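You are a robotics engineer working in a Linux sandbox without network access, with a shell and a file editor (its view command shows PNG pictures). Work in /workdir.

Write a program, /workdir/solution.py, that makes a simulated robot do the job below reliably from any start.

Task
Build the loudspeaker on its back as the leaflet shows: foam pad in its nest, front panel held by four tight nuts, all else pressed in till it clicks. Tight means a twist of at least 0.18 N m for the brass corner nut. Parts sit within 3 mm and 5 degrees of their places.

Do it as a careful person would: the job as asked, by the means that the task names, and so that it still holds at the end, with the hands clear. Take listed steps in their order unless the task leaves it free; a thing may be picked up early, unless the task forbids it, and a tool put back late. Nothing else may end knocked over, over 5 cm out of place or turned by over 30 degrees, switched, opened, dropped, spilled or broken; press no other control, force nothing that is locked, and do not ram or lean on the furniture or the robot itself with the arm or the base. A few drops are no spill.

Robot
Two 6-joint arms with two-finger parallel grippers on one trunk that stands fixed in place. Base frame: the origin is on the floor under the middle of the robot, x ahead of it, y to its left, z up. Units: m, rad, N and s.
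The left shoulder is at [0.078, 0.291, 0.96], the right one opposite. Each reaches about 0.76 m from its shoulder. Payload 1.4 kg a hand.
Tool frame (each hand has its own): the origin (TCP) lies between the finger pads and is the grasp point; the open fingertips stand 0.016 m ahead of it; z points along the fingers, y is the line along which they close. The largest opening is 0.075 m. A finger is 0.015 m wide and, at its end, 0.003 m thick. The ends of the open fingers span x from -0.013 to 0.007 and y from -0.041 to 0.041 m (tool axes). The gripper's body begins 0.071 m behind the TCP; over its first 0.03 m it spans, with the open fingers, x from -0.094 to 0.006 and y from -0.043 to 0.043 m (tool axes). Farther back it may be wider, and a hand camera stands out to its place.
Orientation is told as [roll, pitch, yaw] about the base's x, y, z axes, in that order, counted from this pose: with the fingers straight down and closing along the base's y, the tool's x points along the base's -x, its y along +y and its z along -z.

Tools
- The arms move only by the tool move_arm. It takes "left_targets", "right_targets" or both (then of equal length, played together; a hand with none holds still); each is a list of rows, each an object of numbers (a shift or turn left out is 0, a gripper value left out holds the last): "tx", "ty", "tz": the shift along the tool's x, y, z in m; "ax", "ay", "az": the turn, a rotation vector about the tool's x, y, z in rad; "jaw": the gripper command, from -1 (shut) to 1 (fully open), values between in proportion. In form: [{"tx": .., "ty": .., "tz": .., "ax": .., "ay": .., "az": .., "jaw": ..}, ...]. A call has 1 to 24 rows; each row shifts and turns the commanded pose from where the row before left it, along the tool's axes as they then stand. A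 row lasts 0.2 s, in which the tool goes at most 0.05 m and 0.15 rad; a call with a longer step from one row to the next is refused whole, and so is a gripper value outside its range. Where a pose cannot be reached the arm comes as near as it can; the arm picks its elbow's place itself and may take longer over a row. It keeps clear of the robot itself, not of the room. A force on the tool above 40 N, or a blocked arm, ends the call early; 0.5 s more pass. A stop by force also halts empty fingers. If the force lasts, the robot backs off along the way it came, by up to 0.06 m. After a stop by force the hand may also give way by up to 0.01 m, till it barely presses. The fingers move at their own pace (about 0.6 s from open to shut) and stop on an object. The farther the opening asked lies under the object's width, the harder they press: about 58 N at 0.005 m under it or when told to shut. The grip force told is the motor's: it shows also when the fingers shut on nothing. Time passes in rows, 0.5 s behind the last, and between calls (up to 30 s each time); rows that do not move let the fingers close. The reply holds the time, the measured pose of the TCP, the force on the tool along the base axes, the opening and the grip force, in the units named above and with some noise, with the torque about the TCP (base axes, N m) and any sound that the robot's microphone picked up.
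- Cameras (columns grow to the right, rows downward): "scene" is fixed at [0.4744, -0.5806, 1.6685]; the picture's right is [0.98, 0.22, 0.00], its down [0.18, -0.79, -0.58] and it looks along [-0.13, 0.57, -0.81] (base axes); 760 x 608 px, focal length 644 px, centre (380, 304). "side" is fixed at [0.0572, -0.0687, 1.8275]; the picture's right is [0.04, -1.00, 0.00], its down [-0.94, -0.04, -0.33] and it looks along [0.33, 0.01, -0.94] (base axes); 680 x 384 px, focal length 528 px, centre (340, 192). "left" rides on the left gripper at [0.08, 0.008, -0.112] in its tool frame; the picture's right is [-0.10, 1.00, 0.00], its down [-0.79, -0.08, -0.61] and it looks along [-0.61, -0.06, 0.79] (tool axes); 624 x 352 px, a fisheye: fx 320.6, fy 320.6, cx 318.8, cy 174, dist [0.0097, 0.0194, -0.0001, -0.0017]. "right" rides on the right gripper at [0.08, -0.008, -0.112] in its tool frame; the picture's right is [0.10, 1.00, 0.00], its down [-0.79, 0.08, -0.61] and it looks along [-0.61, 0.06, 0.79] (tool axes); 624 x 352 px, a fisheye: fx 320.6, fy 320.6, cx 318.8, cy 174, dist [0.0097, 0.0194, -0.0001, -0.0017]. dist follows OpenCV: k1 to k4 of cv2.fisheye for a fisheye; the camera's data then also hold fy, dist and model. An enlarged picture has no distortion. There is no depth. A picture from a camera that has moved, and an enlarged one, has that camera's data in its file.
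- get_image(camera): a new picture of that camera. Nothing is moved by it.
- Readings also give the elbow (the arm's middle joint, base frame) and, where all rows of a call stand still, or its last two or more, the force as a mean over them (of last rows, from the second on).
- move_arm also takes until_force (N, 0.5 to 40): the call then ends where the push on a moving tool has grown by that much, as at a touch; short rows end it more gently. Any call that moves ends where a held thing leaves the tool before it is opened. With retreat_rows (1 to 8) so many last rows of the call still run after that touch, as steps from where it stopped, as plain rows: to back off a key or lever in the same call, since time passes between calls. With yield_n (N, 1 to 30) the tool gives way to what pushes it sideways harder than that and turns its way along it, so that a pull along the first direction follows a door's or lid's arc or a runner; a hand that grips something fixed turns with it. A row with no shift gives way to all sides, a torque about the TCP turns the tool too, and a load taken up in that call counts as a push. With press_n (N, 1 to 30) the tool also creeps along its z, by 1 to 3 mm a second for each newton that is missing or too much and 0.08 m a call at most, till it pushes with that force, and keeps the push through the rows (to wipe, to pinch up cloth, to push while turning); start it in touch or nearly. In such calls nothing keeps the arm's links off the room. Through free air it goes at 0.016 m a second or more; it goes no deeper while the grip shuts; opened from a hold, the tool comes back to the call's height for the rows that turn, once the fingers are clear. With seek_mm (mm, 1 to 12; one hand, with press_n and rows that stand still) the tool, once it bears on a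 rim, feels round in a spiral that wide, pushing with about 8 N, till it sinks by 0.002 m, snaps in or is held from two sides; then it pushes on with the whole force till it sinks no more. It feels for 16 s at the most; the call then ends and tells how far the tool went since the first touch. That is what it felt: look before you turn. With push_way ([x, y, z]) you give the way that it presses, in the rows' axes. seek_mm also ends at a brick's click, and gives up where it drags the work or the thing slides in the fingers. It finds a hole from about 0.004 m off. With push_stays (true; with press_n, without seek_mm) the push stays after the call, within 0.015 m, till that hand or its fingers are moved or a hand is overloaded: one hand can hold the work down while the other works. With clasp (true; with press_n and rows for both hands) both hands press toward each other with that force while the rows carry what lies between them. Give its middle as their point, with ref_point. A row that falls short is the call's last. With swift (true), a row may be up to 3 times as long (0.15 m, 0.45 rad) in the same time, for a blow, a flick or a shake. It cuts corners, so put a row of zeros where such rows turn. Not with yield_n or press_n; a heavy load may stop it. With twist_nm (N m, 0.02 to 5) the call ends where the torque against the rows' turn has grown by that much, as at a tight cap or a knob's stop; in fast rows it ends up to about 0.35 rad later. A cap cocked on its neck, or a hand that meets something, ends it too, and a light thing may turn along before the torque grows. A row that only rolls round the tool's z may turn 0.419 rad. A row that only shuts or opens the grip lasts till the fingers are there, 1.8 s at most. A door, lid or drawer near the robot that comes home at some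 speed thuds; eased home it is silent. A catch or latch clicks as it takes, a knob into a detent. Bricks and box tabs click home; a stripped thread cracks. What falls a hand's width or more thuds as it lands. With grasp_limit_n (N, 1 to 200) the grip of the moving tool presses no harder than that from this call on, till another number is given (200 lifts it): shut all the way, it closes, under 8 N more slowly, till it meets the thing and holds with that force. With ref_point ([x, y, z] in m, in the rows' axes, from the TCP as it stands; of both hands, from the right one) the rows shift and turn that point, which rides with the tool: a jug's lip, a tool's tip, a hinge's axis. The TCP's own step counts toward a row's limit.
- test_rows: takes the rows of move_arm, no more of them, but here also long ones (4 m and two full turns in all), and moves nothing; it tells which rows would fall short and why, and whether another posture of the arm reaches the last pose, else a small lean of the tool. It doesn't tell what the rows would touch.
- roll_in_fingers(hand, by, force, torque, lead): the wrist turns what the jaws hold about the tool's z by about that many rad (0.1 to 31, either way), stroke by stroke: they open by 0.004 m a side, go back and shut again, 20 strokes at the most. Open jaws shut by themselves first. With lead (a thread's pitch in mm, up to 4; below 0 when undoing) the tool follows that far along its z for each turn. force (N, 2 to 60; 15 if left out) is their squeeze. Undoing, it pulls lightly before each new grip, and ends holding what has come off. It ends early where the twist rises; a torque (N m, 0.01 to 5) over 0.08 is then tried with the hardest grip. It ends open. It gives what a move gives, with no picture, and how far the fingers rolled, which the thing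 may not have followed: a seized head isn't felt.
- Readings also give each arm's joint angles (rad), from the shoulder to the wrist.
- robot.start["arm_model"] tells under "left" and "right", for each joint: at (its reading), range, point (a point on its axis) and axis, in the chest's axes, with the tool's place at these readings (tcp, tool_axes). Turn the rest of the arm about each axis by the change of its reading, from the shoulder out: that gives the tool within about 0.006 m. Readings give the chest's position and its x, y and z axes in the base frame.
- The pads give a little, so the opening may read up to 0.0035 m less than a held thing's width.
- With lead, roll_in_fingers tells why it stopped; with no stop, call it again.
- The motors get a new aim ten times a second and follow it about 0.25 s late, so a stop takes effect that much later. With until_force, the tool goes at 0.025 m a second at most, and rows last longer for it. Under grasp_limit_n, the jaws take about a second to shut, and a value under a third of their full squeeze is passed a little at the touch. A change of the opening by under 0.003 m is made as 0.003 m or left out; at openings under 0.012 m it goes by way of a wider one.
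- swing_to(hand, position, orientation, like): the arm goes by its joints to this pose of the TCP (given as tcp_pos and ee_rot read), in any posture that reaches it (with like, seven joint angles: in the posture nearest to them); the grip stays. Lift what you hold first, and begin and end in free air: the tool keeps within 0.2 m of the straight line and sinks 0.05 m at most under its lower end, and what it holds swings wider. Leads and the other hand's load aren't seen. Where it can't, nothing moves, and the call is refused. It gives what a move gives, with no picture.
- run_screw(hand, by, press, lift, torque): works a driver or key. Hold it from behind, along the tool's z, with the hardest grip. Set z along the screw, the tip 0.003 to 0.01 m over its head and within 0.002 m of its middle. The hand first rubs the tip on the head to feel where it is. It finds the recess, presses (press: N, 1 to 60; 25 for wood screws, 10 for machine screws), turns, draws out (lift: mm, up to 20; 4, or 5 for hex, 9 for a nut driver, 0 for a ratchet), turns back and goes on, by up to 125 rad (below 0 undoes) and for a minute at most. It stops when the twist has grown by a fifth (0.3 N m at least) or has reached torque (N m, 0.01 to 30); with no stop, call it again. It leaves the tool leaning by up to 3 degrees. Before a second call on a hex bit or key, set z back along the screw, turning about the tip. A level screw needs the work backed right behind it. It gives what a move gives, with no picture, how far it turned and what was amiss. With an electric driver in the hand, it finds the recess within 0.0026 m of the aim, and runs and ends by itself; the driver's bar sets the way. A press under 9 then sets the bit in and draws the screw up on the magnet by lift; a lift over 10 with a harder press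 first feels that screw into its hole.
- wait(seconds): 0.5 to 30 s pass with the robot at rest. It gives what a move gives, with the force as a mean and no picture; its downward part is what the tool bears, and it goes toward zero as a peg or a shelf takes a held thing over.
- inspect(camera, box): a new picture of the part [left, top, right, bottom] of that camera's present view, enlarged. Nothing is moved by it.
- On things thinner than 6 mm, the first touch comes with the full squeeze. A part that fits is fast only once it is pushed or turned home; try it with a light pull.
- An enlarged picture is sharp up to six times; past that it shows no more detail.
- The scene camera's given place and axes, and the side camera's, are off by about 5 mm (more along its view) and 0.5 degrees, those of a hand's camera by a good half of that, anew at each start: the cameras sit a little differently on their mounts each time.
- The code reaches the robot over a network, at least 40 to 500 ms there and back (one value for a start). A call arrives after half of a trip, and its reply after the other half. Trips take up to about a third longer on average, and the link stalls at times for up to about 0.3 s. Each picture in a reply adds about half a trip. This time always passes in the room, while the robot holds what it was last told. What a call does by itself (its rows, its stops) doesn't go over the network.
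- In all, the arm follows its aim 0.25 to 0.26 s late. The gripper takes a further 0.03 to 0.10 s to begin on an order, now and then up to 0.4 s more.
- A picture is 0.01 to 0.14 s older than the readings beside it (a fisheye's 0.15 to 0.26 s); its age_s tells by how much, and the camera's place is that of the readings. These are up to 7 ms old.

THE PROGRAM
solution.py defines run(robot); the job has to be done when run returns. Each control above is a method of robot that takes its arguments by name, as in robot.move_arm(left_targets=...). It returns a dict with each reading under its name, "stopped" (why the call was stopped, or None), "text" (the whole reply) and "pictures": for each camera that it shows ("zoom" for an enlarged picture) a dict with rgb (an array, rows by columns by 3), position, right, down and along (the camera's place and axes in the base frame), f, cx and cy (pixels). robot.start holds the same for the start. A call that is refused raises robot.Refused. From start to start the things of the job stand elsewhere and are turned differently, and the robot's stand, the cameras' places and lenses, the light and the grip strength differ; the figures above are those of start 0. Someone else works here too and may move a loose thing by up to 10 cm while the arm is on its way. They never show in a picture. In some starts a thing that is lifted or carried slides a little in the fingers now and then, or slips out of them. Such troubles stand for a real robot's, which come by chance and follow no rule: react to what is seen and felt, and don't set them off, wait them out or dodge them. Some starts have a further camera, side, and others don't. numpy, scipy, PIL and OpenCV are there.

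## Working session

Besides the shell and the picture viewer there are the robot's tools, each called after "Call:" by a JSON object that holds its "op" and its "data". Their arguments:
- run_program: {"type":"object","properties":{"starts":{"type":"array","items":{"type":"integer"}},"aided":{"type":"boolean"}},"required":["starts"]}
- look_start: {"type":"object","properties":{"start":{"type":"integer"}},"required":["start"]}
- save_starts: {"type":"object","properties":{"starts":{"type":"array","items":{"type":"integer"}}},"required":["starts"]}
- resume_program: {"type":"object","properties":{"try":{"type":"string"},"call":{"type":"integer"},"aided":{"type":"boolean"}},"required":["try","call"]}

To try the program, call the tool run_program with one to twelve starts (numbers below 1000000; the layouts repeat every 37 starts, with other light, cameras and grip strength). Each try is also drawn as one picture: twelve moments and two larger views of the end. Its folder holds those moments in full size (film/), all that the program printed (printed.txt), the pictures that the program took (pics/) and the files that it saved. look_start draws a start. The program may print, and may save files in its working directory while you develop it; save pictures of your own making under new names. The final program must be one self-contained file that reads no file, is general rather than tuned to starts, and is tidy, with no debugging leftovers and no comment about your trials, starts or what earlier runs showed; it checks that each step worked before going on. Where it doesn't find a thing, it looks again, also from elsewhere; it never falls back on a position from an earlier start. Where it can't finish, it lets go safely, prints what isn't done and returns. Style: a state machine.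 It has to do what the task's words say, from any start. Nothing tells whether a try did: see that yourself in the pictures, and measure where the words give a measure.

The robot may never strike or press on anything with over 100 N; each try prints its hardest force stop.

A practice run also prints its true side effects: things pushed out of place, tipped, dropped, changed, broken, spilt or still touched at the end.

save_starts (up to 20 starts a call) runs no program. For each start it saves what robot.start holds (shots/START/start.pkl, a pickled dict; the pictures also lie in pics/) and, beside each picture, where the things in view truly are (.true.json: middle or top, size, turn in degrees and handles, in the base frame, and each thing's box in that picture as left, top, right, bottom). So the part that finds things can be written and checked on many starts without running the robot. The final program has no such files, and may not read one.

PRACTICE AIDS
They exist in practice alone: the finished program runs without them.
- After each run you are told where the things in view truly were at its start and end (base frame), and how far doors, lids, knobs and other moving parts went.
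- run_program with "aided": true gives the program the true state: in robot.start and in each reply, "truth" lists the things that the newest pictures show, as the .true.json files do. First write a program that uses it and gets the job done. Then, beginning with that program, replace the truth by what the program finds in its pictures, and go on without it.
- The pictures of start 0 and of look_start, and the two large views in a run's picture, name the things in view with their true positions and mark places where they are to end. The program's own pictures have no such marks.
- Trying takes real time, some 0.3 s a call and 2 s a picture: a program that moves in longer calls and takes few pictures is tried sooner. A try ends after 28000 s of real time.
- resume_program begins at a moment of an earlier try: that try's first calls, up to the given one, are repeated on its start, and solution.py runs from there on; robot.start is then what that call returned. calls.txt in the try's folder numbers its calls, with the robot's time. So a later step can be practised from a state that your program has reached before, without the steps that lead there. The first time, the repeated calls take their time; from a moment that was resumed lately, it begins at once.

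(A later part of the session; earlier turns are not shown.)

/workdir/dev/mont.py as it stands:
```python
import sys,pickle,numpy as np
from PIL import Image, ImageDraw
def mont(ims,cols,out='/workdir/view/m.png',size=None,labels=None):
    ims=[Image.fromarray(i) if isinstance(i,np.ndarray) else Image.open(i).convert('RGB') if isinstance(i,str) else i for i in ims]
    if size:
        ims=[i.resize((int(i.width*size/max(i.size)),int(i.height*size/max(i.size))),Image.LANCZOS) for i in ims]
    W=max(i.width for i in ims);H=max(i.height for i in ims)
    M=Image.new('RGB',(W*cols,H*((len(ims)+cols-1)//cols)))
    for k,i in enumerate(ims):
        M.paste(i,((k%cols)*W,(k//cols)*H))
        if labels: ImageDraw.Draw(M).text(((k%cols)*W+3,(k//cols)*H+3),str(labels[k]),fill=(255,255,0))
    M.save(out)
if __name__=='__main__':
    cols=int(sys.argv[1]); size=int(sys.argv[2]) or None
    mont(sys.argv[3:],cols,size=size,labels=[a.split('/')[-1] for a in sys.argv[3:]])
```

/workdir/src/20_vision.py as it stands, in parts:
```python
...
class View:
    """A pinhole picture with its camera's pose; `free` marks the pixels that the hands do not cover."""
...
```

```bash
cd /workdir && cat src/50_scene.py src/60_plan.py
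```

```text
# ---------------------------------------------------------------- what stands where, and how to hold it

Grasps = namedtuple("Grasps", "G width cost")
PAD_POINTS = [(-1, 6), (-1, 10), (2, 12), (-4, 12)]


def pinches(points, headings, leans, banks, width, cost=0.0, lowest=None):
    """Tool poses that put a point of the pads on a point of the part; `lowest` bounds the fingertips from below."""
    rows = np.array([(*p, h, lean, bank, *pad) for p in points for h in headings for lean in leans for bank in banks
                     for pad in PAD_POINTS], float)
    R = leaning(*(rows[:, 3:6].T * DEG))
    pad = np.c_[rows[:, 6], np.zeros(len(rows)), rows[:, 7]]
    p = rows[:, :3] - np.einsum("nij,nj->ni", R, pad)
    cost = cost + 0.06 * (rows[:, 7] - 6) + (rows[:, 5] / 14) ** 2
    keep = np.ones(len(rows), bool)
    if lowest is not None:
        tips = np.array([(x, y * (width / 2 + 3), 16) for x in (-7.5, 7) for y in (1, -1)])
        keep = (p[:, 2:] + R[:, 2] @ tips.T).min(1) >= lowest
    return Grasps(pose(R, p * MM)[keep], np.full(keep.sum(), width * MM), cost[keep])


def joined(*grasps):
    return Grasps(*(np.concatenate(column) for column in zip(*grasps)))


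class Kind:
    """A sort of part. `turns`: it looks the same after 1/turns of a turn about its axis (0: after any)."""

    def __init__(self, name, shape, turns, grasps=None, entry=0.0, lying=0.0):
        self.name, self.shape, self.turns, self.grasps, self.entry = name, shape, turns, grasps, entry * MM
        self.corners = shape.corners()
        self.lying, self.reach = lying * DEG, np.linalg.norm(self.corners[:, :2], axis=1).max()
        self.middle = np.array([0, 0, self.corners[:, 2].max() / 2])

    def spins(self):
        count = self.turns or 24
        return spin(np.arange(count) * 2 * np.pi / count)


def make_kinds():
    leans, banks, any_lean = range(-20, 51, 5), (-10, 0, 10), range(-135, 136, 5)
    web = np.degrees(np.arctan2(44, 73))
    panel = joined(
        pinches([(30, 0, 5)], (90, -90), leans, banks, 46.5, lowest=-7),
        pinches([(-36, 56.5, 5), (-36, -56.5, 5)], (0, 180), leans, banks, 27, 0.8, lowest=-7),
        pinches([(-94.5, 0, 5)], (90, -90), leans, banks, 31, 1.5, lowest=-7),
        *(pinches([(13.6, 29.9 * j, 5)], (web * j + 90, web * j - 90), leans, banks, 30, 0.4, lowest=-7) for j in (1, -1)))
    return {kind.name: kind for kind in (
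        Kind("cabinet", cabinet_shape(), 1),
        Kind("crossover", crossover_shape(), 1, pinches([(0, 16, 21)], range(0, 360, 10), leans, (0,), 28, lowest=11), 6),
        Kind("capacitor", capacitor_shape(), 0, pinches([(0, 0, z) for z in (10, 16, 21, 26)], (0,), any_lean, (0,), 16), 6.3, 90),
        Kind("foam", foam_shape(), 2, pinches([(x, 0, 17) for x in (-12, 0, 12)], (0, 180), leans, banks, 50, lowest=8), 7),
        Kind("panel", panel_shape(), 1, panel, STUD_TOP - RIM),
        Kind("nut", nut_shape(), 0, pinches([(0, 0, z) for z in (7, 9)], (0,), leans, (0,), 23, lowest=2), STUD_TOP - FACE),
        Kind("tube", tube_shape(), 0, joined(pinches([(0, 0, z) for z in (10, 16)], (0,), any_lean, (0,), 24),
                                             pinches([(0, 0, 34)], (0,), any_lean, (0,), 30)), 30, 84.3),
        Kind("tweeter", tweeter_shape(), 0, pinches([(0, 0, z) for z in (21, 23)], (0,), leans, (0,), 44, lowest=17), 15),
        Kind("woofer", woofer_shape(), 0, pinches([(0, 0, z) for z in (51, 54)], (0,), leans, (0,), 22, lowest=45.5), 41.3),
        Kind("ring", ring_shape(), 0, pinches([(0, 46.5 * j, z) for j in (1, -1) for z in (6.5, 8)], (0,), leans, banks, 9,
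                                              lowest=2), 1))}


class Thing:
    def __init__(self, kind, T):
        self.kind, self.T, self.fitted = kind, T, False

    @property
    def part(self):
        return self.kind.shape, self.T

    @property
    def middle(self):
        return moved(self.T, self.kind.middle)


class Relief:
    """The heights of everything on the table, to tell how clear of it a hand is."""
    ORIGIN, SIZE, MARGINS = np.array([-0.05, -0.8]), (1000, 1600), (0, 2, 4, 7, 12, 18)

    def __init__(self, board, parts):
        top = board[2, 3]
        self.ground = np.full(self.SIZE, top - BOARD_THICKNESS * MM, np.float32)
        self.stamp(self.ground, Shape().box((-150, -380, -10), (150, 380, 0)), board)
        heights = np.full(self.SIZE, top - 0.1, np.float32)
        behind = Shape()
        for x in range(153, 400, 15):
            behind.box((x, -900, 0), (600, 900, np.clip(1.9 * (x - 140), 95, 275)))
        trunk = Shape().box((-50, -460, 0), (150, 460, 885))
        for y in (-300, 300):
            trunk.cylinder(60, y, 65, 0, 1050)
        for shape, T in parts + [(behind, board), (trunk, np.eye(4))]:
            self.stamp(heights, shape, T)
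        self.layers = [heights]
        for inner, outer in zip(self.MARGINS, self.MARGINS[1:]):
            disc = cv2.getStructuringElement(cv2.MORPH_ELLIPSE, (2 * (outer - inner) + 1,) * 2)
            self.layers.append(cv2.dilate(self.layers[-1], disc))

    def cells(self, points):
        return np.clip(((points[..., :2] - self.ORIGIN) / MM + 0.5).astype(int), 0, np.array(self.SIZE) - 1)

    def stamp(self, heights, shape, T):
        for corners, holes in shape.hulls():
            corners = moved(T, corners)
            cells = self.cells(corners)
            low, high = cells.min(0), cells.max(0) + 1
            mask = np.zeros(high - low, np.uint8)
            cv2.fillConvexPoly(mask, cv2.convexHull((cells - low)[:, ::-1].astype(np.int32)), 1)
            for x, y, r in holes if abs(T[2, 2]) > 0.99 else ():
                centre = self.cells(moved(T, [x, y, 0])) - low
                cv2.circle(mask, (int(centre[1]), int(centre[0])), int(r / MM), 0, -1)
            patch = heights[low[0]:high[0], low[1]:high[1]]
            patch[mask > 0] = np.maximum(patch[mask > 0], corners[:, 2].max())

    def height(self, points, layer=0):
        i, j = np.moveaxis(self.cells(np.asarray(points)), -1, 0)
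        return np.maximum(self.ground[i, j], self.layers[layer][i, j])

    def clearance(self, poses, points):
        """For each pose: how far the points stay from the things, and how far above the table or board."""
        world = points @ np.swapaxes(poses[:, :3, :3], 1, 2) + poses[:, None, :3, 3]
        cells, z = self.cells(world), world[..., 2]
        index = cells[..., 0] * self.SIZE[1] + cells[..., 1]
        clear = np.full(z.shape, -1.0)
        for margin, layer in zip(self.MARGINS, self.layers):
            clear = np.maximum(clear, np.minimum(z - layer.ravel()[index], (margin + 0.5) * MM))
        return clear.min(1), (z - self.ground.ravel()[index]).min(1)


class Scene:
    def __init__(self, kinds, board):
        self.kinds, self.board, self.board_shape = kinds, board, board_shape()
        self.things = []

    def all(self, name):
        return [thing for thing in self.things if thing.kind.name == name]

    @property
    def cabinet(self):
        return self.all("cabinet")[0]

    def parts(self, *without):
        return [thing.part for thing in self.things if thing not in without] + [(self.board_shape, self.board)]

    def relief(self, *without):
        return Relief(self.board, self.parts(*without))


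# ---------------------------------------------------------------- planning

SPARE_OPENINGS = (0.022, 0.011)
Move = namedtuple("Move", "cost arm G width pick place")
Stand = namedtuple("Stand", "T opening")


def awkwardness(arm, relief, poses, opening, lift, floor=0.0015):
    """What it costs to have the hand at each pose: infinite where it cannot be, or cannot come straight down."""
    cost = np.full(len(poses), np.inf)
    index = np.flatnonzero(poses[:, 2, 2] < -0.45)
    if len(index):
        room = np.minimum(*(arm.calibration.rough_joints(shift(0, 0, up) @ poses[index])[1] for up in (0, lift)))
        index, room = index[room > 0.04], room[room > 0.04]
    if len(index):
        clear, above = relief.clearance(poses[index], hand_points(opening))
        lean = np.arccos(np.minimum(-poses[index, 2, 2], 1))
        cost[index] = np.where((clear > 0.0018) & (above > floor),
                               (0.005 / np.maximum(clear, 1e-4)) ** 2 + 0.1 / room + (lean / 0.6) ** 2, np.inf)
    return cost


def stands(arm, relief, kind, T, lift, spares=SPARE_OPENINGS):
    """For each grasp of a part at T: the least cost, with the hand's pose and opening at that cost."""
    grasps, spins = kind.grasps, kind.spins()
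    poses = T @ spins[None] @ grasps.G[:, None]
    cost, opening = np.full(poses.shape[:2], np.inf), np.zeros(poses.shape[:2])
    skew = np.abs(poses[..., 2, 1])
    for width in np.unique(grasps.width):
        for extra, spare in enumerate(spares):
            rows = (grasps.width == width)[:, None] & (skew < 0.4) & (cost > 1.5)
            wide = min(width + spare, MAX_OPENING)
            now = awkwardness(arm, relief, poses[rows], wide, lift) + 0.6 * extra + (skew[rows] / 0.3) ** 2
            opening[rows] = np.where(now < cost[rows], wide, opening[rows])
            cost[rows] = np.minimum(now, cost[rows])
    best = np.arange(len(cost)), cost.argmin(1)
    return cost[best], poses[best], opening[best]


def lifted(arm, q, rise):
    """The joints with the hand higher: straight up as far as the arm reaches, then by the shoulder alone."""
    T = arm.chain.links(q)[0]
    rises = np.linspace(rise, 0, 9)
    straight = rises[np.argmax(np.r_[arm.chain.solve(shift(np.outer(rises[:-1], Z)) @ T)[1] > 0.02, True])]
    q = arm.chain.exact(shift(0, 0, straight) @ T) if straight else q.copy()
    q[1] += (rise - straight) / arm.chain.jacobian(q)[1][2, 1]
    return q


def route(arm, relief, goal, points):
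    """Joint aims that lead to the goal: up, across and down, as low as is safe."""
    start = arm.q
    heights = [arm.calibration.true(q, 0 * q)[2, 3] for q in (start, goal)]
    for level in np.arange(min(heights), 1.12, 0.02):
        ends = [lifted(arm, q, max(level - z, 0)) for q, z in zip((start, goal), heights)]
        line = np.linspace(*ends, 3 + int(np.abs(ends[1] - ends[0]).max() / 0.04))
        poses = np.array([arm.calibration.true(q, 0 * q) for q in line]) @ arm.grip_frame
        clear, above = relief.clearance(poses, points)
        far = np.linalg.norm(poses[-1, :3, 3] - poses[0, :3, 3]) + 0.1 * np.abs(ends[1] - ends[0]).max()
        if min(clear.min(), above.min()) > np.clip(0.25 * far, 0.004, 0.018):
            halfway = [lifted(arm, q, max(level - z, 0) / 2) for q, z in zip((start, goal), heights)]
            aims = [start, halfway[0], *ends, halfway[1], goal]
            return [b for a, b in zip(aims, aims[1:]) if np.abs(a - b).max() > 1e-4] or [goal]
    raise Trouble("no free way for the hand")


def resting(kind, spot, heading=None):
    """The pose of a part that stands on the spot, or lies there with its top end towards the heading."""
    if heading is None:
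        return shift(spot)
    T = spin(heading) @ pose(turn(Y * kind.lying)) @ shift(-kind.middle)
    return shift(spot - Z * moved(T, kind.corners)[:, 2].min()) @ T


def free_spots(scene, relief, arms, room):
    """Level places with room to set a part down, a few handy ones for each arm and for both."""
    grid = [(x, y, 0) for x in range(-120, 121, 20) for y in range(-350, 351, 20)]
    spots = moved(scene.board, np.array(grid) * MM)
    rings = np.vstack([r * around(12) for r in np.arange(0, 0.075, 0.012)])
    level = np.abs(relief.height(spots[:, None] + rings, 3) - spots[:, 2:]) < 0.002
    free = np.where(level, 0.08, np.linalg.norm(rings, axis=1)).min(1)
    spots, free = spots[free > room], free[free > room]
    reach = np.array([np.linalg.norm((spots - arm.chain.base)[:, :2], axis=1) for arm in arms])
    chosen = []
    for worth in [free - 0.4 * np.abs(r - 0.33) for r in reach for _ in range(2)] + [0.3 * free - reach.max(0)]:
        for other in chosen:
            worth = np.where(np.linalg.norm(spots - other, axis=1) < 0.05, -np.inf, worth)
        if len(worth) and np.isfinite(worth.max()):
            chosen.append(spots[worth.argmax()])
    return chosen


REGRASP_COST, PICK_LIFT = 4.0, 0.035


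def plan_move(scene, arms, thing, seat, lift):
    """The first move of the cheapest way to bring a part to its seat, setting it down in between if need be."""
    kind, relief = thing.kind, scene.relief(thing)

    def table(T, up=PICK_LIFT):
        return [stands(arm, relief, kind, T, up) for arm in arms]

    def best(a, b):
        options = []
        for arm, here, there in zip(arms, a, b):
            cost = here[0] + there[0] + kind.grasps.cost
            g = cost.argmin()
            options.append(Move(cost[g], arm, kind.grasps.G[g], kind.grasps.width[g],
                                Stand(here[1][g], here[2][g]), Stand(there[1][g], there[2][g])))
        return min(options, key=lambda move: move.cost)

    start, goal = table(thing.T), table(seat, lift)
    first = best(start, goal)
    total, final = first.cost, True
    if total > 3 * REGRASP_COST:
        spots = free_spots(scene, relief, arms, kind.reach + 0.012)
        stops = [table(resting(kind, spot)) for spot in spots]
        onward = [best(stop, goal).cost + REGRASP_COST for stop in stops]
        for attempt in range(2):
            for stop, rest in zip(stops, onward):
                move = best(start, stop)
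                if move.cost + rest < total:
                    total, first, final = move.cost + rest, move, False
            if attempt or total < 5 * REGRASP_COST or not kind.lying:
                break
            lying = [table(resting(kind, spot, heading)) for spot in spots for heading in np.arange(12) * 30 * DEG]
            onward = [min(best(stop, later).cost + rest + REGRASP_COST for later, rest in zip(stops, onward))
                      for stop in lying]
            stops = lying
    if not np.isfinite(total):
        raise Trouble(f"no way to take the {kind.name} to its place")
    return first, final
```

```bash
cd /workdir && cat dev/lib.py dev/exp.py
```

```text
import glob,pickle,time,json,sys
sys.path.insert(0,'/workdir/dev')
for _f in sorted(glob.glob('/workdir/src/[0-8]*.py')):
    exec(compile(open(_f).read(),_f,'exec'))
np.set_printoptions(linewidth=200,suppress=True,precision=2)
from mont import mont
def overlay(v,parts,blockers=(),up=1,col=(255,0,255),img=None):
    if img is None:
        img=v.rgb.copy(); e=cv2.morphologyEx(v.free,cv2.MORPH_GRADIENT,np.ones((2,2),np.uint8))>0; img[e]=(0,255,255)
        img=cv2.resize(img,None,fx=up,fy=up,interpolation=cv2.INTER_CUBIC)
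    for u in outline_in(v,parts,blockers,np.zeros(3))[0]:
        cv2.circle(img,tuple((((u+.5)*up-.5)*16).round().astype(int).tolist()),14*up,col,-1,cv2.LINE_AA,4)
    return img
def dumpv(v): return dict(rgb=v.rgb,f=v.f,centre=v.centre,T=v.T,free=v.free)
def loadv(d):
    v=View.__new__(View); v.__dict__.update(d); v.blurred={}; return v
def truth(start):
    return {(t['name'],tuple(t['centre'])):t for f in glob.glob(f'/workdir/shots/{start}/pics/*.true.json') for t in json.load(open(f))['things']}.values()
def radial(arm,p,lean,dh=0,bank=0):
    d=np.asarray(p)-arm.chain.base
    return pose(leaning(np.arctan2(d[1],d[0])+dh*DEG,lean*DEG,bank*DEG),p)
from lib import *
SEAT=dict(crossover=[(52,0,10)],capacitor=[(52,-19,13.7)],foam=[(-45,0,10)],panel=[(0,0,84)],nut=[(x,y,93) for x,y in STUDS],tube=[(37,44,63),(37,-44,63)],tweeter=[(70,0,78)],woofer=[(-36,0,51.7)],ring=[(-36,0,96)])
NAMES={'pad':'foam','board':'crossover'}
def hl(T):
    h=np.degrees(np.arctan2(-T[0,1],T[1,1])); f=spin(-h*DEG)[:3,:3]@T[:3,2]; return '%.0f/%.0f/%.0f'%(h,np.degrees(np.arctan2(f[0],-f[2])),np.degrees(np.arcsin(T[2,1])))
def said(r): return [l for l in r['text'].split('\n') if not l.startswith(('left','right','chest','time'))]
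class Exp:
    def __init__(s,robot,state=None):
        s.r=robot; s.K=make_kinds(); s.arms=[Arm(robot,x) for x in ('left','right')] if state is None else None; s.n=0; s.views=[]
        if state: return s.restore(state)
        s.L,s.R=s.arms; tr=robot.start['truth']
        c=[t for t in tr if 'cabinet' in t['name']][0]['centre']; s.W=W=shift(c[0],c[1],0.7705); s.S=Scene(s.K,W)
        for t in tr:
            n=t['name'].split()[-1]; n=NAMES.get(n,n)
            if n in s.K and 'work' not in t['name']:
                k=s.K[n]; T=shift(t['centre'])@spin((t['yaw']+90)*DEG)@pose(turn(Y*t['tilt']*DEG))@shift(-k.middle)
                if n=='cabinet': T=W
                if n=='panel': T=W@shift(0,.178,.014)
                s.S.things.append(Thing(k,T))
        for a in s.arms: a.swing_to(a.joints(s.parked(a)))
    def save(s,name='state.pkl'):
        pickle.dump(dict(W=s.W,things=[(t.kind.name,t.T,t.fitted) for t in s.S.things],arms=[{k:v for k,v in a.__dict__.items() if k not in('robot',)} for a in s.arms]),open(name,'wb'))
        print('SAVED',name,s.r.wait(seconds=.5)['time'])
    def restore(s,name):
        import lib; sys.modules.setdefault('lib',lib)
        d=pickle.load(open(name,'rb')); s.W=d['W']; s.S=Scene(s.K,s.W); s.arms=[]
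        for n,T,f in d['things']: t=Thing(s.K[n],T); t.fitted=f; s.S.things.append(t)
        for x in d['arms']: a=Arm.__new__(Arm); a.__dict__.update(x); a.robot=s.r; s.arms.append(a)
        s.L,s.R=s.arms
    def parked(s,a): return radial(a,(0.22,0.52*np.sign(a.chain.base[1]),1.03),5)
    def travel(s,a,T,held=None,H=None,opening=None):
        for o in s.arms:
            if o is not a and np.linalg.norm(o.T[:3,3]-s.parked(o)[:3,3])>.03: s.travel2(o,s.parked(o))
        s.travel2(a,T,held,H,opening)
    def travel2(s,a,T,held=None,H=None,opening=None):
        pts=hand_points(max(a.opening,opening or 0))
        if held: pts=np.vstack([pts,moved(H,held.kind.corners)])
        a.follow(route(a,s.S.relief(held),a.joints(T),pts),opening=opening)
        if a.lost: a.swing_to(a.aim)
    def calibrate(s,a):
        sg=np.sign(a.chain.base[1]); marks=[s.S.cabinet.part,(s.S.board_shape,s.W),s.S.all('panel')[0].part]; V=[]
        for p,h,l,b in (((-60,60,200),-20,5,0),((0,20,150),0,25,0),((-70,170,170),-60,0,0),((-20,-40,160),10,20,10),((-20,270,150),-75,15,-15),((-130,90,140),0,10,0),((10,120,150),-50,30,10),((-70,200,160),-120,-12,0)):
            T=pose(leaning(sg*h*DEG,l*DEG,sg*b*DEG),moved(s.W,np.array(p)*[1,sg,1]*MM))
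            if a.chain.solve(T)[1]<.05: continue
            s.travel(a,T); v=a.look('wide'); u=loadv(dumpv(v)); u.T=inv(a.T)@v.T; u.free=np.ones_like(u.free); V.append(u); a.learn_from(v,marks)
        print('fingers',a.find_fingers(V[:4]),a.grip_frame[:3,3]*1000)
    def keep(s,v,parts,tag):
        s.n+=1; cv2.imwrite(f'my{s.n:03d}_{tag}.jpg',overlay(v,parts)[...,::-1])
    def locate(s,a,t,v,size=.004,brute=False,z=.001):
        bl=s.S.parts(t); c=t.middle; best=None
        for ang in (np.arange(0,360,20) if brute else [0]):
            T=shift(c)@spin(ang*DEG)@shift(-c)@t.T
            f=fit([v],[(t.kind.shape,T)],c,spreads(np.diag([size,size,z]),np.diag([.01,.01,.15 if brute else max(size*15,.01)])),bl)
            if best is None or f.score>best[0].score: best=(f,f.move@T)
        print('  locate',t.kind.name,'%.2f'%best[0].score,best[0].count,gap(t.T@shift(t.kind.middle),best[1]@shift(t.kind.middle))*1000)
        t.T=best[1]; s.keep(v,[t.part],t.kind.name); return best[0].score
    def inhand(s,a,t,H,v,size=.002,B=None):
        T=a.T@H; R=a.T[:3,:3]
        f=fit([v],[(t.kind.shape,T)],a.T[:3,3],spreads((R*[size,size/2,size]).T,(R*[.01,.04,.01]).T) if B is None else B,s.S.parts(t))
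        H2=inv(a.T)@f.move@T; print('  in hand %.2f'%f.score,f.count,gap(H,H2)*1000); s.keep(v,[(t.kind.shape,a.T@H2)],'held'); return H2
    def inspect(s,t,brute=False):
        rel=s.S.relief(); best=None
        for a in s.arms:
            P=np.array([pose(leaning(h*DEG,l*DEG),t.middle+[0,0,up]) for h in range(0,360,15) for l in (0,10,20,30) for up in (.05,.08)])
            c=awkwardness(a,rel,P,.075,0)+np.linalg.norm(a.chain.base-t.middle)+P[:,2,3]*10
            if best is None or c.min()<best[0]: best=(c.min(),a,P[c.argmin()])
        _,a,P=best; s.travel(a,P,opening=.075); return s.locate(a,t,a.look('close',at=t.middle),.008,brute)
    def pick(s,t,m,limit=None):
        a=m.arm; rel=inv(t.T)@m.pick.T; T0=t.T
        s.travel(a,shift(0,0,PICK_LIFT)@m.pick.T,opening=m.pick.opening)
        s.locate(a,t,a.look('close',at=t.middle),.003)
        T=shift(t.middle-moved(T0,t.kind.middle))@m.pick.T if not t.kind.turns else t.T@rel
        a.glide(shift(0,0,.012)@T); a.glide(T,pace=.3); e=gap(a.T,T)*1000
        a.trim(np.zeros(3),T[:3,3],.0012,3); print('  pick',hl(T),e,gap(a.T,T)[:3]*1000)
        a.set_opening(0,**({'grasp_limit_n':limit} if limit else {})); print('  width',a.opening,a.squeeze,said(a.reply))
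        a.play([a.aim],rest=1)
        R=a.T[:3,:3]; H=s.inhand(a,t,inv(a.T)@t.T,a.look('close',at=t.middle),B=spreads(np.diag([.002,.002,.0007]),np.diag([.02,.02,.06])))
        a.glide(shift(0,0,PICK_LIFT)@T); print('  lifted',gap(a.T,shift(0,0,PICK_LIFT)@T)*1000,a.force,a.opening)
        return H
    def push(s,a,T,F,point,steps,tag='',ref=None):
        """hand target T, force ramp"""
        for f in steps:
            q=a.q.copy(); d=a.bearing(q,-Z*f,point); way=np.sign(d)*(np.abs(d)>.004)
            a.play([(a.aim+q+d+a.lead(way))/2,q+d+a.lead(way)],rest=1)
            print('  push',tag,f,(moved(a.T,point)-ref)*1000,a.force,said(a.reply))
            if 'heard' in a.reply['text']: break
    def relax(s,a): a.play([a.q+a.lead(np.zeros(6))],rest=1,pace=.3)
    def put(s,t,m,H,seat=None,off=(0,0),presses=(3,6,10,15,20,26,31),short=0):
        a=m.arm; k=t.kind; plan=m.place.T@inv(m.G)
        def hand(P):
            G=inv(H)
            if k.turns: return min(P@k.spins()@G,key=lambda T:np.linalg.norm(gap(T,m.place.T)[3:]))
            R=swing((m.place.T@H)[:3,2],P[:3,2])@m.place.T[:3,:3]; return pose(R,moved(P,k.middle)-R@moved(H,k.middle))
        if seat is None:
            s.travel(a,shift(0,0,.02)@hand(plan),t,H); H=s.inhand(a,t,H,a.look('close',at=a.T[:3,3]))
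            a.glide(shift(0,0,.006)@hand(plan)); a.glide(shift(0,0,-.001)@hand(plan),pace=.2,free=False)
        else:
            rel=inv(s.S.cabinet.T)@plan; rel[2,3]-=short; up=k.entry+.012
            s.travel(a,shift(0,0,up)@hand(s.S.cabinet.T@rel),t,H)
            for it in range(2):
                H=s.inhand(a,t,H,a.look('close',at=a.T[:3,3]),.001)
                v=a.look('normal',at=moved(s.S.cabinet.T,rel[:3,3])); s.assembly(a,v,(k.shape,a.T@H),t)
                P=shift(off[0],off[1],0)@s.S.cabinet.T@rel
                if it==0: a.glide(shift(0,0,k.entry+.004)@hand(P),pace=.3)
            tip=H[:3,3]; ok=a.trim(tip,P[:3,3]+[0,0,k.entry+.003],.0005); print('  hover',hl(a.T),ok,(moved(a.T,tip)-P[:3,3])*1000,rotvec((a.T@H)[:3,:3]@P[:3,:3].T)*1000)
            P=s.S.cabinet.T@rel; ref=P[:3,3]
            q=a.q.copy(); q[1]+=-.006/a.chain.jacobian(q)[1][2,1]; a.follow([q],free=False); print('  entered',(moved(a.T,tip)-ref)*1000,a.force,said(a.reply))
            a.glide(shift(off[0],off[1],short)@hand(P),pace=.15,free=False); print('  down',(moved(a.T,tip)-ref)*1000,a.force,said(a.reply))
            s.push(a,None,None,tip,presses,k.name,ref); s.relax(a)
        t.T=a.T@H
        return H
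    def release(s,t,m):
        a=m.arm; a.set_opening(m.place.opening,grasp_limit_n=200); a.glide(shift(0,0,.03)@a.T,pace=.5); s.locate(a,t,a.look('close',at=t.middle),.002,z=.002)
    def assembly(s,a,v,held,t=None):
        group=[x for x in s.S.things if x.fitted or x is s.S.cabinet]; c=a.T[:3,3]
        f=fit([v],[x.part for x in group],c,spreads(np.diag([.002,.002,.001]),np.diag([.004,.004,.01])),s.S.parts(t,*group)+([held] if held else []))
        print('  cabinet %.2f'%f.score,f.count,(moved(f.move,c)-c)*1000,rotvec(f.move[:3,:3])*1000)
        for x in group: x.T=f.move@x.T
        s.keep(v,[x.part for x in group],'cab')
    def do(s,name,i=0,t=None,short=0,limit=None,release=True,flip=False,**kw):
        t=t or [x for x in s.S.all(name) if not x.fitted][0]; k=t.kind; print('==',name,i); z0=t.T[:3,2].copy()
        s.inspect(t,brute=name in('crossover','capacitor','tube','foam') and not hasattr(t,'seen')); t.seen=True
        if (t.T[:3,2]@z0<0)!=flip: t.T=t.T@shift(k.middle)@pose(turn(X*np.pi))@shift(-k.middle)
        for n in range(4):
            seat=s.S.cabinet.T@shift(np.array(SEAT[name][i])*MM); t0=time.time()
            m,final=plan_move(s.S,s.arms,t,shift(0,0,short)@seat,k.entry+.012); print(' plan',m.arm.side,'%.1f'%m.cost,final,hl(m.pick.T),hl(m.place.T),m.G[:3,3]*1000,'%.1fs'%(time.time()-t0))
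            H=s.pick(t,m,limit); H=s.put(t,m,H,seat if final else None,short=short,**kw)
            if final and not release: return t,m,H
            s.release(t,m)
            if final: t.fitted=True; print('  result',(inv(seat)@t.T)[:3,3]*1000,np.degrees(tilt_of(t.T))); return t,m,H
```

```bash
cd /workdir && cat dev/nut1.py dev/collect.py
```

```text
from exp import *
import traceback
def run(robot):
    e=Exp(robot,'/workdir/runs/017_start2/s5.pkl'); i,side,H=pickle.load(open('/workdir/runs/017_start2/held.pkl','rb')); a=e.R
    ref=moved(e.S.cabinet.T,[-.097,-.057,.093])+[.0012,.0008,0]; tip=H[:3,3]+[.0021,0,-.003]
    def show(tag,look=True,p=None):
        print(tag,hl(a.T),(moved(a.T,tip if p is None else p)-ref)*1000,a.force,a.reply['right_ft_torque'][2],'lag %.0f'%((a.aim-a.q)[5]*1000),a.opening,a.squeeze,said(a.reply),a.reply['time'],end=' ')
        print([(x['centre'],x['yaw']) for x in robot.inspect(camera=a.side,box=[220,110,420,310]).get('truth',[]) if ('nut' in x['name']) and x['centre'][2]>.8] if look else '')
    def at(h,z): R=leaning(h*DEG,0); return pose(R,ref+[0,0,z]-R@tip)
    def JJ(p):
        J=a.chain.jacobian(a.q)[1]; return (J[:3]+np.cross(J[3:].T,a.T[:3,:3]@p).T)[:,[1,3,4]]
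    def send(aims,jaws,**kw):
        P=np.array([a.chain.links(q)[0] for q in [a.aim]+aims]); st=inv(P[:-1])@P[1:]
        rows=[dict(zip(("tx","ty","tz","ax","ay","az"),v)) for v in np.c_[st[:,:3,3],rotvec(st[:,:3,:3])].tolist()]
        for k,w in jaws.items(): rows[k]['jaw']=2*w/.075-1; rows[k]['tx']+=1e-5
        r=robot.move_arm(right_targets=rows,swift=True,**kw); a.aim=aims[-1]; a.read(r)
        if r['stopped']: a.aim=a.q+a.lead(np.zeros(6))*0
    def arc(h0,h1,z,step,hop=0,push=0):
        n=int(abs(h1-h0)/step)+1; u=np.linspace(0,1,n+1); Q=np.array([a.joints(at(h0+(h1-h0)*t,z+hop*np.sin(np.pi*t))) for t in u])
        V=np.gradient(Q,axis=0); W=np.tanh(V/.003); V[[0,-1]]*=np.array([[.5],[0]])
        return [q+a.lead(w)+v*[0,0,0,.45,.45,.45]+a.bearing(q,-Z*push) for q,w,v in zip(Q,W,V)]
    a.glide(shift(0,0,.008)@a.T); a.glide(at(60,.018)); show('back',0)
    a.trim(tip,ref+[0,0,.0145],.0006,3); show('trim',0)
    for k in range(25):
        now=moved(a.T,tip); 
        if now[2]-ref[2]<.0095: break
        d=ref-now; d[2]=0; d=d+unit(d)*.0012+np.r_[RNG.normal(size=2)*.0003,0]; J=JJ(tip)
        step=np.zeros(6); step[[1,3,4]]=np.linalg.solve(J,d); step[1]=0
        way=np.sign(step); way[1]=np.sign(-J[2,0])
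        base=a.q+a.lead(way)+a.bearing(a.q,-Z*2.0,tip)
        fr=a.bearing(a.q,unit(d)*.8,tip); 
        a.play([base+fr*.5-way*a.play_width*[0,0,0,.3,.3,0],base+fr+step/2,base+fr+step],rest=1); show('rub %s'%(d[:2]*1000),0)
    send(arc(60,-60,.006,9,push=2),{}); show('fwd'); turned=120
    for r in range(14):
        z=max(.006-turned/360e3,0)+.0035
        A=arc(-60,145,z,15,.004); A=[a.q+a.lead(np.zeros(6))]+A+[A[-1]]*3
        send(A,{0:.05,len(A)-3:.015},grasp_limit_n=14); show('ret',0)
        send(arc(145,-60,z,13),{},twist_nm=.15); show('fwd'); turned+=205
        if a.reply['stopped'] or a.reply['right_ft_torque'][2]>.13: break
    h=yaw_of(a.T@spin(np.pi))/DEG; h=float(hl(a.T).split('/')[0])
    a.play([a.q+a.lead(np.zeros(6))],opening=.05); a.glide(at(h,.03)); a.swing_to(a.aim); a.glide(at(60,.02)); a.glide(at(60,.0035)); a.set_opening(0,grasp_limit_n=200); show('grip'); e.save('s6.pkl')
    base=a.q.copy()
    for tq in (.1,.2,.3,.4,.5,.6,.7,.8,.9,1.0,1.2):
        d=a.bearing(a.q,np.zeros(3),torque=-Z*tq); way=np.array([0,0,0,0,0,1.]); hh=float(hl(a.T).split('/')[0])
        a.play([a.q+d+a.lead(way)],rest=2); show('tq %.1f q6 %.3f'%(tq,a.q[5]))
        if 'crack' in a.reply['text']: break
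    a.play([a.q+a.lead(np.zeros(6))],opening=.05); a.glide(shift(0,0,.03)@a.T)
    t=e.S.things[i]; t.T=e.S.cabinet.T@shift(-.097,-.057,.093); t.fitted=True; e.save('s7.pkl')
    def press(t,opening,top):
        c=moved(t.T,[0,0,top]); edge=np.array([.0064,0,.018]); rel=e.S.relief(t)
        R=np.array([leaning(h*DEG,l*DEG) for h in range(0,360,10) for l in range(0,50,5)]); P=pose(R,c-R@edge)
        b=min(e.arms,key=lambda b:awkwardness(b,rel,P,opening,.02).min()); T=P[awkwardness(b,rel,P,opening,.02).argmin()]
        e.travel(b,shift(0,0,.015)@T,opening=opening); b.glide(shift(0,0,.003)@T); b.trim(edge,c+[0,0,.002],.001,2); print(' press',hl(b.T))
        e.push(b,None,None,edge,(3,6,10,15,20,26,31),t.kind.name,c); e.relax(b); b.glide(shift(0,0,.03)@T); b.set_opening(.075); e.locate(b,t,b.look('close',at=t.middle),.002,z=.004)
    for name,j,kw in (('tweeter',0,{}),('woofer',0,{}),('ring',0,{}),('tube',1,dict(short=.012,presses=()))):
        try:
            t,m,H=e.do(name,j,**kw)
            if name=='tube': t.T=e.S.cabinet.T@shift(np.array(SEAT[name][j])*MM); press(t,.021,.039)
            e.save(name+'.pkl')
        except Exception: print(traceback.format_exc()[-600:]); break
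from exp import *
import traceback
def packed(v,tag,**kw): return dict(png=cv2.imencode('.png',v.rgb)[1],f=v.f,centre=v.centre,T=v.T.copy(),free=cv2.imencode('.png',v.free)[1],tag=tag,**kw)
def run(robot):
    e=Exp(robot); D=[]; W=e.W
    for a in e.arms: a.follow([a.joints(e.parked(a))])
    for cam in ('scene','side'):
        if cam not in robot.start['pictures']: continue
        v=View(robot.get_image(camera=cam)['pictures'][cam]); D.append(packed(v,cam))
        for y in (-.27,0,.28):
            c=moved(W,[-.03,y,0]); px=v.project(c+.19*around(16)); lo,hi=np.clip([px.min(0),px.max(0)],0,v.rgb.shape[1::-1])
            try: u=View(robot.inspect(camera=cam,box=np.r_[lo,hi].round().astype(int).tolist())['pictures']['zoom']); D.append(packed(u,cam+'tile')); print(cam,u.rgb.shape,u.f)
            except Exception as x: print('tile',x)
    def dump(): pickle.dump(dict(W=W,views=D,things=[(t.kind.name,t.T) for t in e.S.things],truth=robot.start['truth']),open('data.pkl','wb'))
    dump(); T0=[(t,t.T.copy()) for t in e.S.things]
    marks=[e.S.cabinet.part,(e.S.board_shape,W),e.S.all('panel')[0].part]
    for a in e.arms[::-1]:
        sg=np.sign(a.chain.base[1]); V=[]
        for p,h,l,b in (((-60,60,200),-20,5,0),((0,20,150),0,25,0),((-70,170,170),-60,0,0),((-20,-40,160),10,20,10),((-20,270,150),-75,15,-15),((-130,90,140),0,10,0),((10,120,150),-50,30,10),((-70,200,160),-120,-12,0),((-110,290,190),10,-10,0)):
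            T=pose(leaning(sg*h*DEG,l*DEG,sg*b*DEG),moved(W,np.array(p)*[1,sg,1]*MM))
            if a.chain.solve(T)[1]<.05: continue
            try: e.travel(a,T)
            except Trouble as x: print('skip',p,str(x)[:60]); continue
            v=a.look('wide'); u=loadv(dumpv(v)); u.T=inv(a.T)@v.T; u.free=np.ones_like(u.free); V.append(u); raw=v.T.copy(); ok=a.learn_from(v,marks)
            D.append(packed(v,'cal',ok=ok,raw=raw,side=a.side,q=a.q,way=a.way,inhand=u.T,opening=a.opening))
        print('fingers',a.side,a.find_fingers(V[:4]),a.grip_frame[:3,3]*1000,[int(d['ok']) for d in D if d.get('side')==a.side])
        a.set_opening(0); v=a.look('wide'); D.append(packed(v,'shut',side=a.side,inhand=inv(a.T@inv(a.grip_frame))@v.T,opening=a.opening))
        try:
            rel=e.S.relief(); sp=free_spots(e.S,rel,[a],.03)[0]; tips=np.array([(x,0,.016) for x in (-.0061,.0064)])
            R=np.array([leaning(h*DEG,l*DEG) for h in range(0,360,15) for l in (5,15,25)]); P=pose(R,sp+[0,0,.003]-R@tips[1]); T=P[awkwardness(a,rel,P,0,.03,0).argmin()]
            e.travel(a,shift(0,0,.02)@T); a.glide(shift(0,0,.004)@T); out=[]
            for dz in (-.002,-.005,-.009):
                a.glide(shift(0,0,dz)@T,pace=.2,free=False); out.append('%.1f (%.1f N)'%((moved(a.T,tips)[:,2].min()-sp[2])*1000,a.force[2]))
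            print('touch',a.side,hl(T),out); a.glide(shift(0,0,.03)@T)
        except Exception: print(traceback.format_exc()[-300:])
        a.set_opening(.075)
    dump(); rel=e.S.relief(); todo=[]
    for t in e.S.things:
        if t.kind.name in ('cabinet',) or t in e.S.all('nut')[1:3]: continue
        for sgn in ((1,-1) if t.kind.name=='capacitor' else (0,)):
            best=None
            for a in e.arms:
                hs=range(0,360,15) if not sgn else np.degrees(np.arctan2(*(sgn*t.T[[1,0],2])))+np.arange(-45,46,15)
                P=np.array([pose(leaning(h*DEG,l*DEG),t.middle+[0,0,up]) for h in hs for l in (-10,0,10,20,30) for up in (.05,.08)])
                c=awkwardness(a,rel,P,.075,0)+np.linalg.norm(a.chain.base-t.middle)+P[:,2,3]*10
                if best is None or c.min()<best[0]: best=(c.min(),a,P[c.argmin()])
            if np.isfinite(best[0]): todo.append((best[1].side,t,best[1],best[2]))
            else: print('no view',t.kind.name,sgn)
    for _,t,a,P in sorted(todo,key=lambda x:x[0]):
        try: e.travel(a,P)
        except Trouble as x: print('skip',t.kind.name,str(x)[-200:]); continue
        v=a.look('close' if t.kind.reach<.045 else 'normal',at=t.middle); D.append(packed(v,'close',name=t.kind.name,index=e.S.things.index(t),side=a.side,truth=robot.wait(seconds=.5).get('truth')))
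    dump()
```

```bash
cd /workdir && cat dev/mont.py tools_sum.py && ls runs/024_start0 runs/024_start0/pics | head -60 && cat > dev/d24.py <<'EOF'
from lib import *
def unpack(d):
    v=View.__new__(View); v.rgb=cv2.imdecode(d['png'],cv2.IMREAD_COLOR); v.free=cv2.imdecode(d['free'],cv2.IMREAD_GRAYSCALE); v.f=d['f']; v.centre=d['centre']; v.T=d['T'].copy(); v.blurred={}; return v
def data(s): return pickle.load(open(glob.glob(f'/workdir/runs/024_start{s}/data.pkl')[0],'rb'))
EOF
cd dev && python3 -c "
from d24 import *
ims=[]
for s in range(12):
    D=data(s); v=unpack([d for d in D['views'] if d['tag']=='scene'][0]); ims.append(cv2.resize(v.rgb,(456,365),interpolation=cv2.INTER_AREA)); print(s,v.eye,v.f,[ (d['tag'][:3]) for d in D['views']].count('cal'))
cv2.imwrite('../view/a.jpg',np.vstack([np.hstack(ims[i:i+4]) for i in (0,4,8)])[...,::-1])
"
```

```text
import sys,pickle,numpy as np
from PIL import Image, ImageDraw
def mont(ims,cols,out='/workdir/view/m.png',size=None,labels=None):
    ims=[Image.fromarray(i) if isinstance(i,np.ndarray) else Image.open(i).convert('RGB') if isinstance(i,str) else i for i in ims]
    if size:
        ims=[i.resize((int(i.width*size/max(i.size)),int(i.height*size/max(i.size))),Image.LANCZOS) for i in ims]
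    W=max(i.width for i in ims);H=max(i.height for i in ims)
    M=Image.new('RGB',(W*cols,H*((len(ims)+cols-1)//cols)))
    for k,i in enumerate(ims):
        M.paste(i,((k%cols)*W,(k//cols)*H))
        if labels: ImageDraw.Draw(M).text(((k%cols)*W+3,(k//cols)*H+3),str(labels[k]),fill=(255,255,0))
    M.save(out)
if __name__=='__main__':
    cols=int(sys.argv[1]); size=int(sys.argv[2]) or None
    mont(sys.argv[3:],cols,size=size,labels=[a.split('/')[-1] for a in sys.argv[3:]])
import json,pickle,glob,numpy as np
import sys
for s in map(int,sys.argv[1:]):
    st=pickle.load(open(f'shots/{s}/start.pkl','rb'))
    things={}
    allt=[]
    for f in glob.glob(f'shots/{s}/pics/*.true.json'):
        for t in json.load(open(f))['things']:
            k=(t['name'],tuple(t['centre']))
            things[k]=t
    print('== start',s,list(st['pictures']), 'scene',np.round(st['pictures']['scene']['position'],2), 'f',st['pictures']['scene']['f'],st['pictures']['scene']['rgb'].shape, 'chest',st['chest position'], 'L',st['left_tcp_pos'],'R',st['right_tcp_pos'])
    b=[t for t in things.values() if t['name']=='speaker work board'][0]
    print('  board',b['centre'],b['yaw'],b['size'])
    a=np.radians(b['yaw']+90)
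    R=np.array([[np.cos(a),np.sin(a)],[-np.sin(a),np.cos(a)]])
    out=[]
    for t in sorted(things.values(),key=lambda t:t['name']):
        if t is b: continue
        if 'yaw' not in t: print('   ??',t); continue
        p=R@(np.array(t['centre'][:2])-b['centre'][:2])
        out.append(f"{t['name'].split()[-1]}({p[0]*1000:.0f},{p[1]*1000:.0f},y{(t['yaw']-b['yaw']+180)%360-180:.0f},t{t['tilt']})")
    print('  ',' '.join(out))
runs/024_start0:
calls.txt
data.pkl
film
film.png
pics
printed.txt
solution.py

runs/024_start0/pics:
000_left.json
000_left.png
000_right.json
000_right.png
000_scene.json
000_scene.png
000_side.json
000_side.png
006_scene.json
006_scene.png
007_zoom.json
007_zoom.png
008_zoom.json
008_zoom.png
009_zoom.json
009_zoom.png
010_side.json
010_side.png
011_zoom.json
011_zoom.png
012_zoom.json
012_zoom.png
013_zoom.json
013_zoom.png
016_zoom.json
016_zoom.png
018_zoom.json
018_zoom.png
021_zoom.json
021_zoom.png
023_zoom.json
023_zoom.png
026_zoom.json
026_zoom.png
028_zoom.json
028_zoom.png
031_zoom.json
031_zoom.png
044_zoom.json
044_zoom.png
046_zoom.json
046_zoom.png
049_zoom.json
049_zoom.png
051_zoom.json
051_zoom.png
054_zoom.json
054_zoom.png
056_zoom.json
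056_zoom.png
0 [ 0.47 -0.58  1.67] 644.5 13
1 [-0.11  0.19  2.14] 835.2 12
2 [0.6  0.08 1.84] 703.3 12
3 [0.06 0.06 1.87] 745.3 17
4 [-0.02  0.11  1.88] 811.0 17
5 [ 0.12 -0.47  1.68] 664.7 17
6 [ 0.75 -0.33  2.13] 835.2 12
7 [ 0.69 -0.03  1.82] 730.7 14
8 [0.55 0.2  1.83] 672.0 15
9 [0.02 0.76 1.45] 693.2 13
10 [ 0.49 -0.2   2.21] 779.0 12
11 [1.15 0.18 1.51] 710.0 8
```

View /workdir/view/a.jpg

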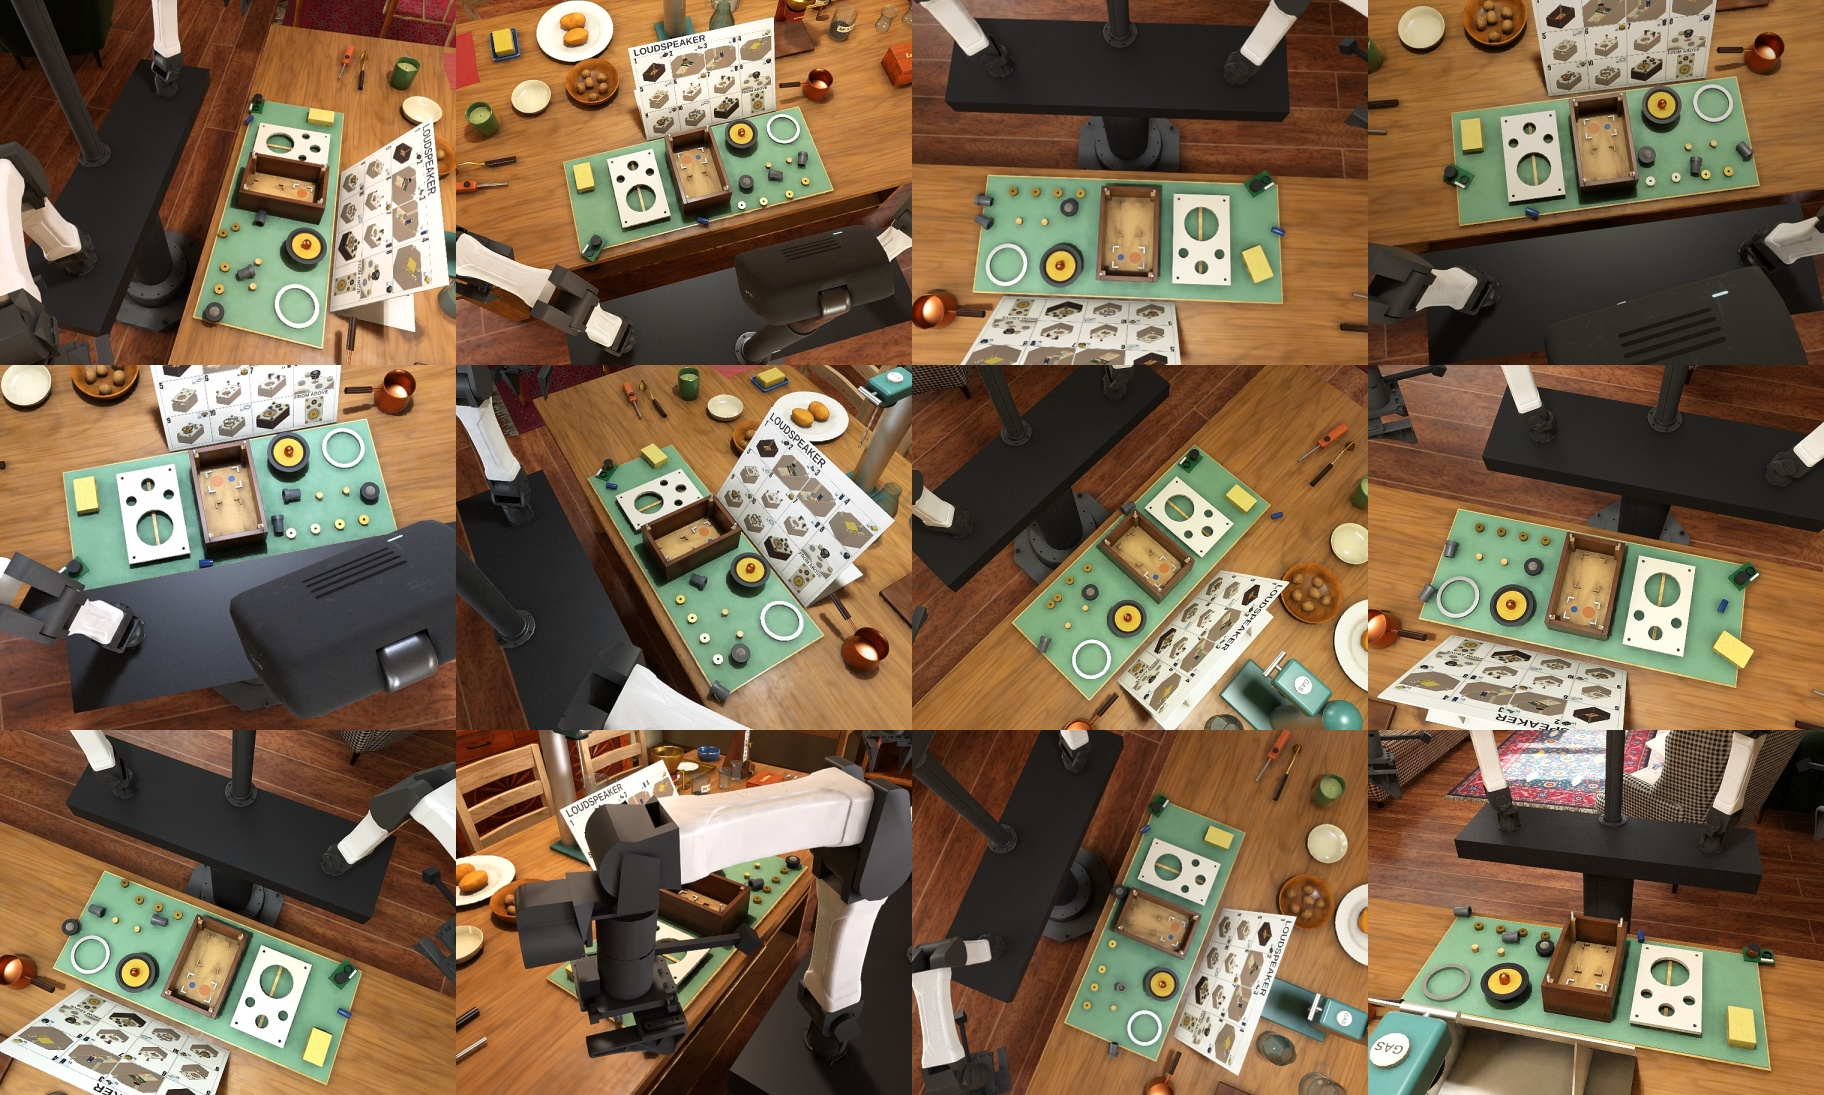

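```bash
cd /workdir/dev && python3 -c "
from d24 import *
ims=[]
D=data(5)
for d in D['views']:
    if d['tag'] in('cal',): ims.append(cv2.resize(unpack(d).rgb,(312,312),interpolation=cv2.INTER_AREA))
D=data(9)
ims=ims[:12]
for d in D['views']:
    if d['tag'] in('close',): ims.append(cv2.resize(unpack(d).rgb,(312,312),interpolation=cv2.INTER_AREA))
mont(ims,6,out='/workdir/view/a.jpg')
"
```

```text
(no output)
```

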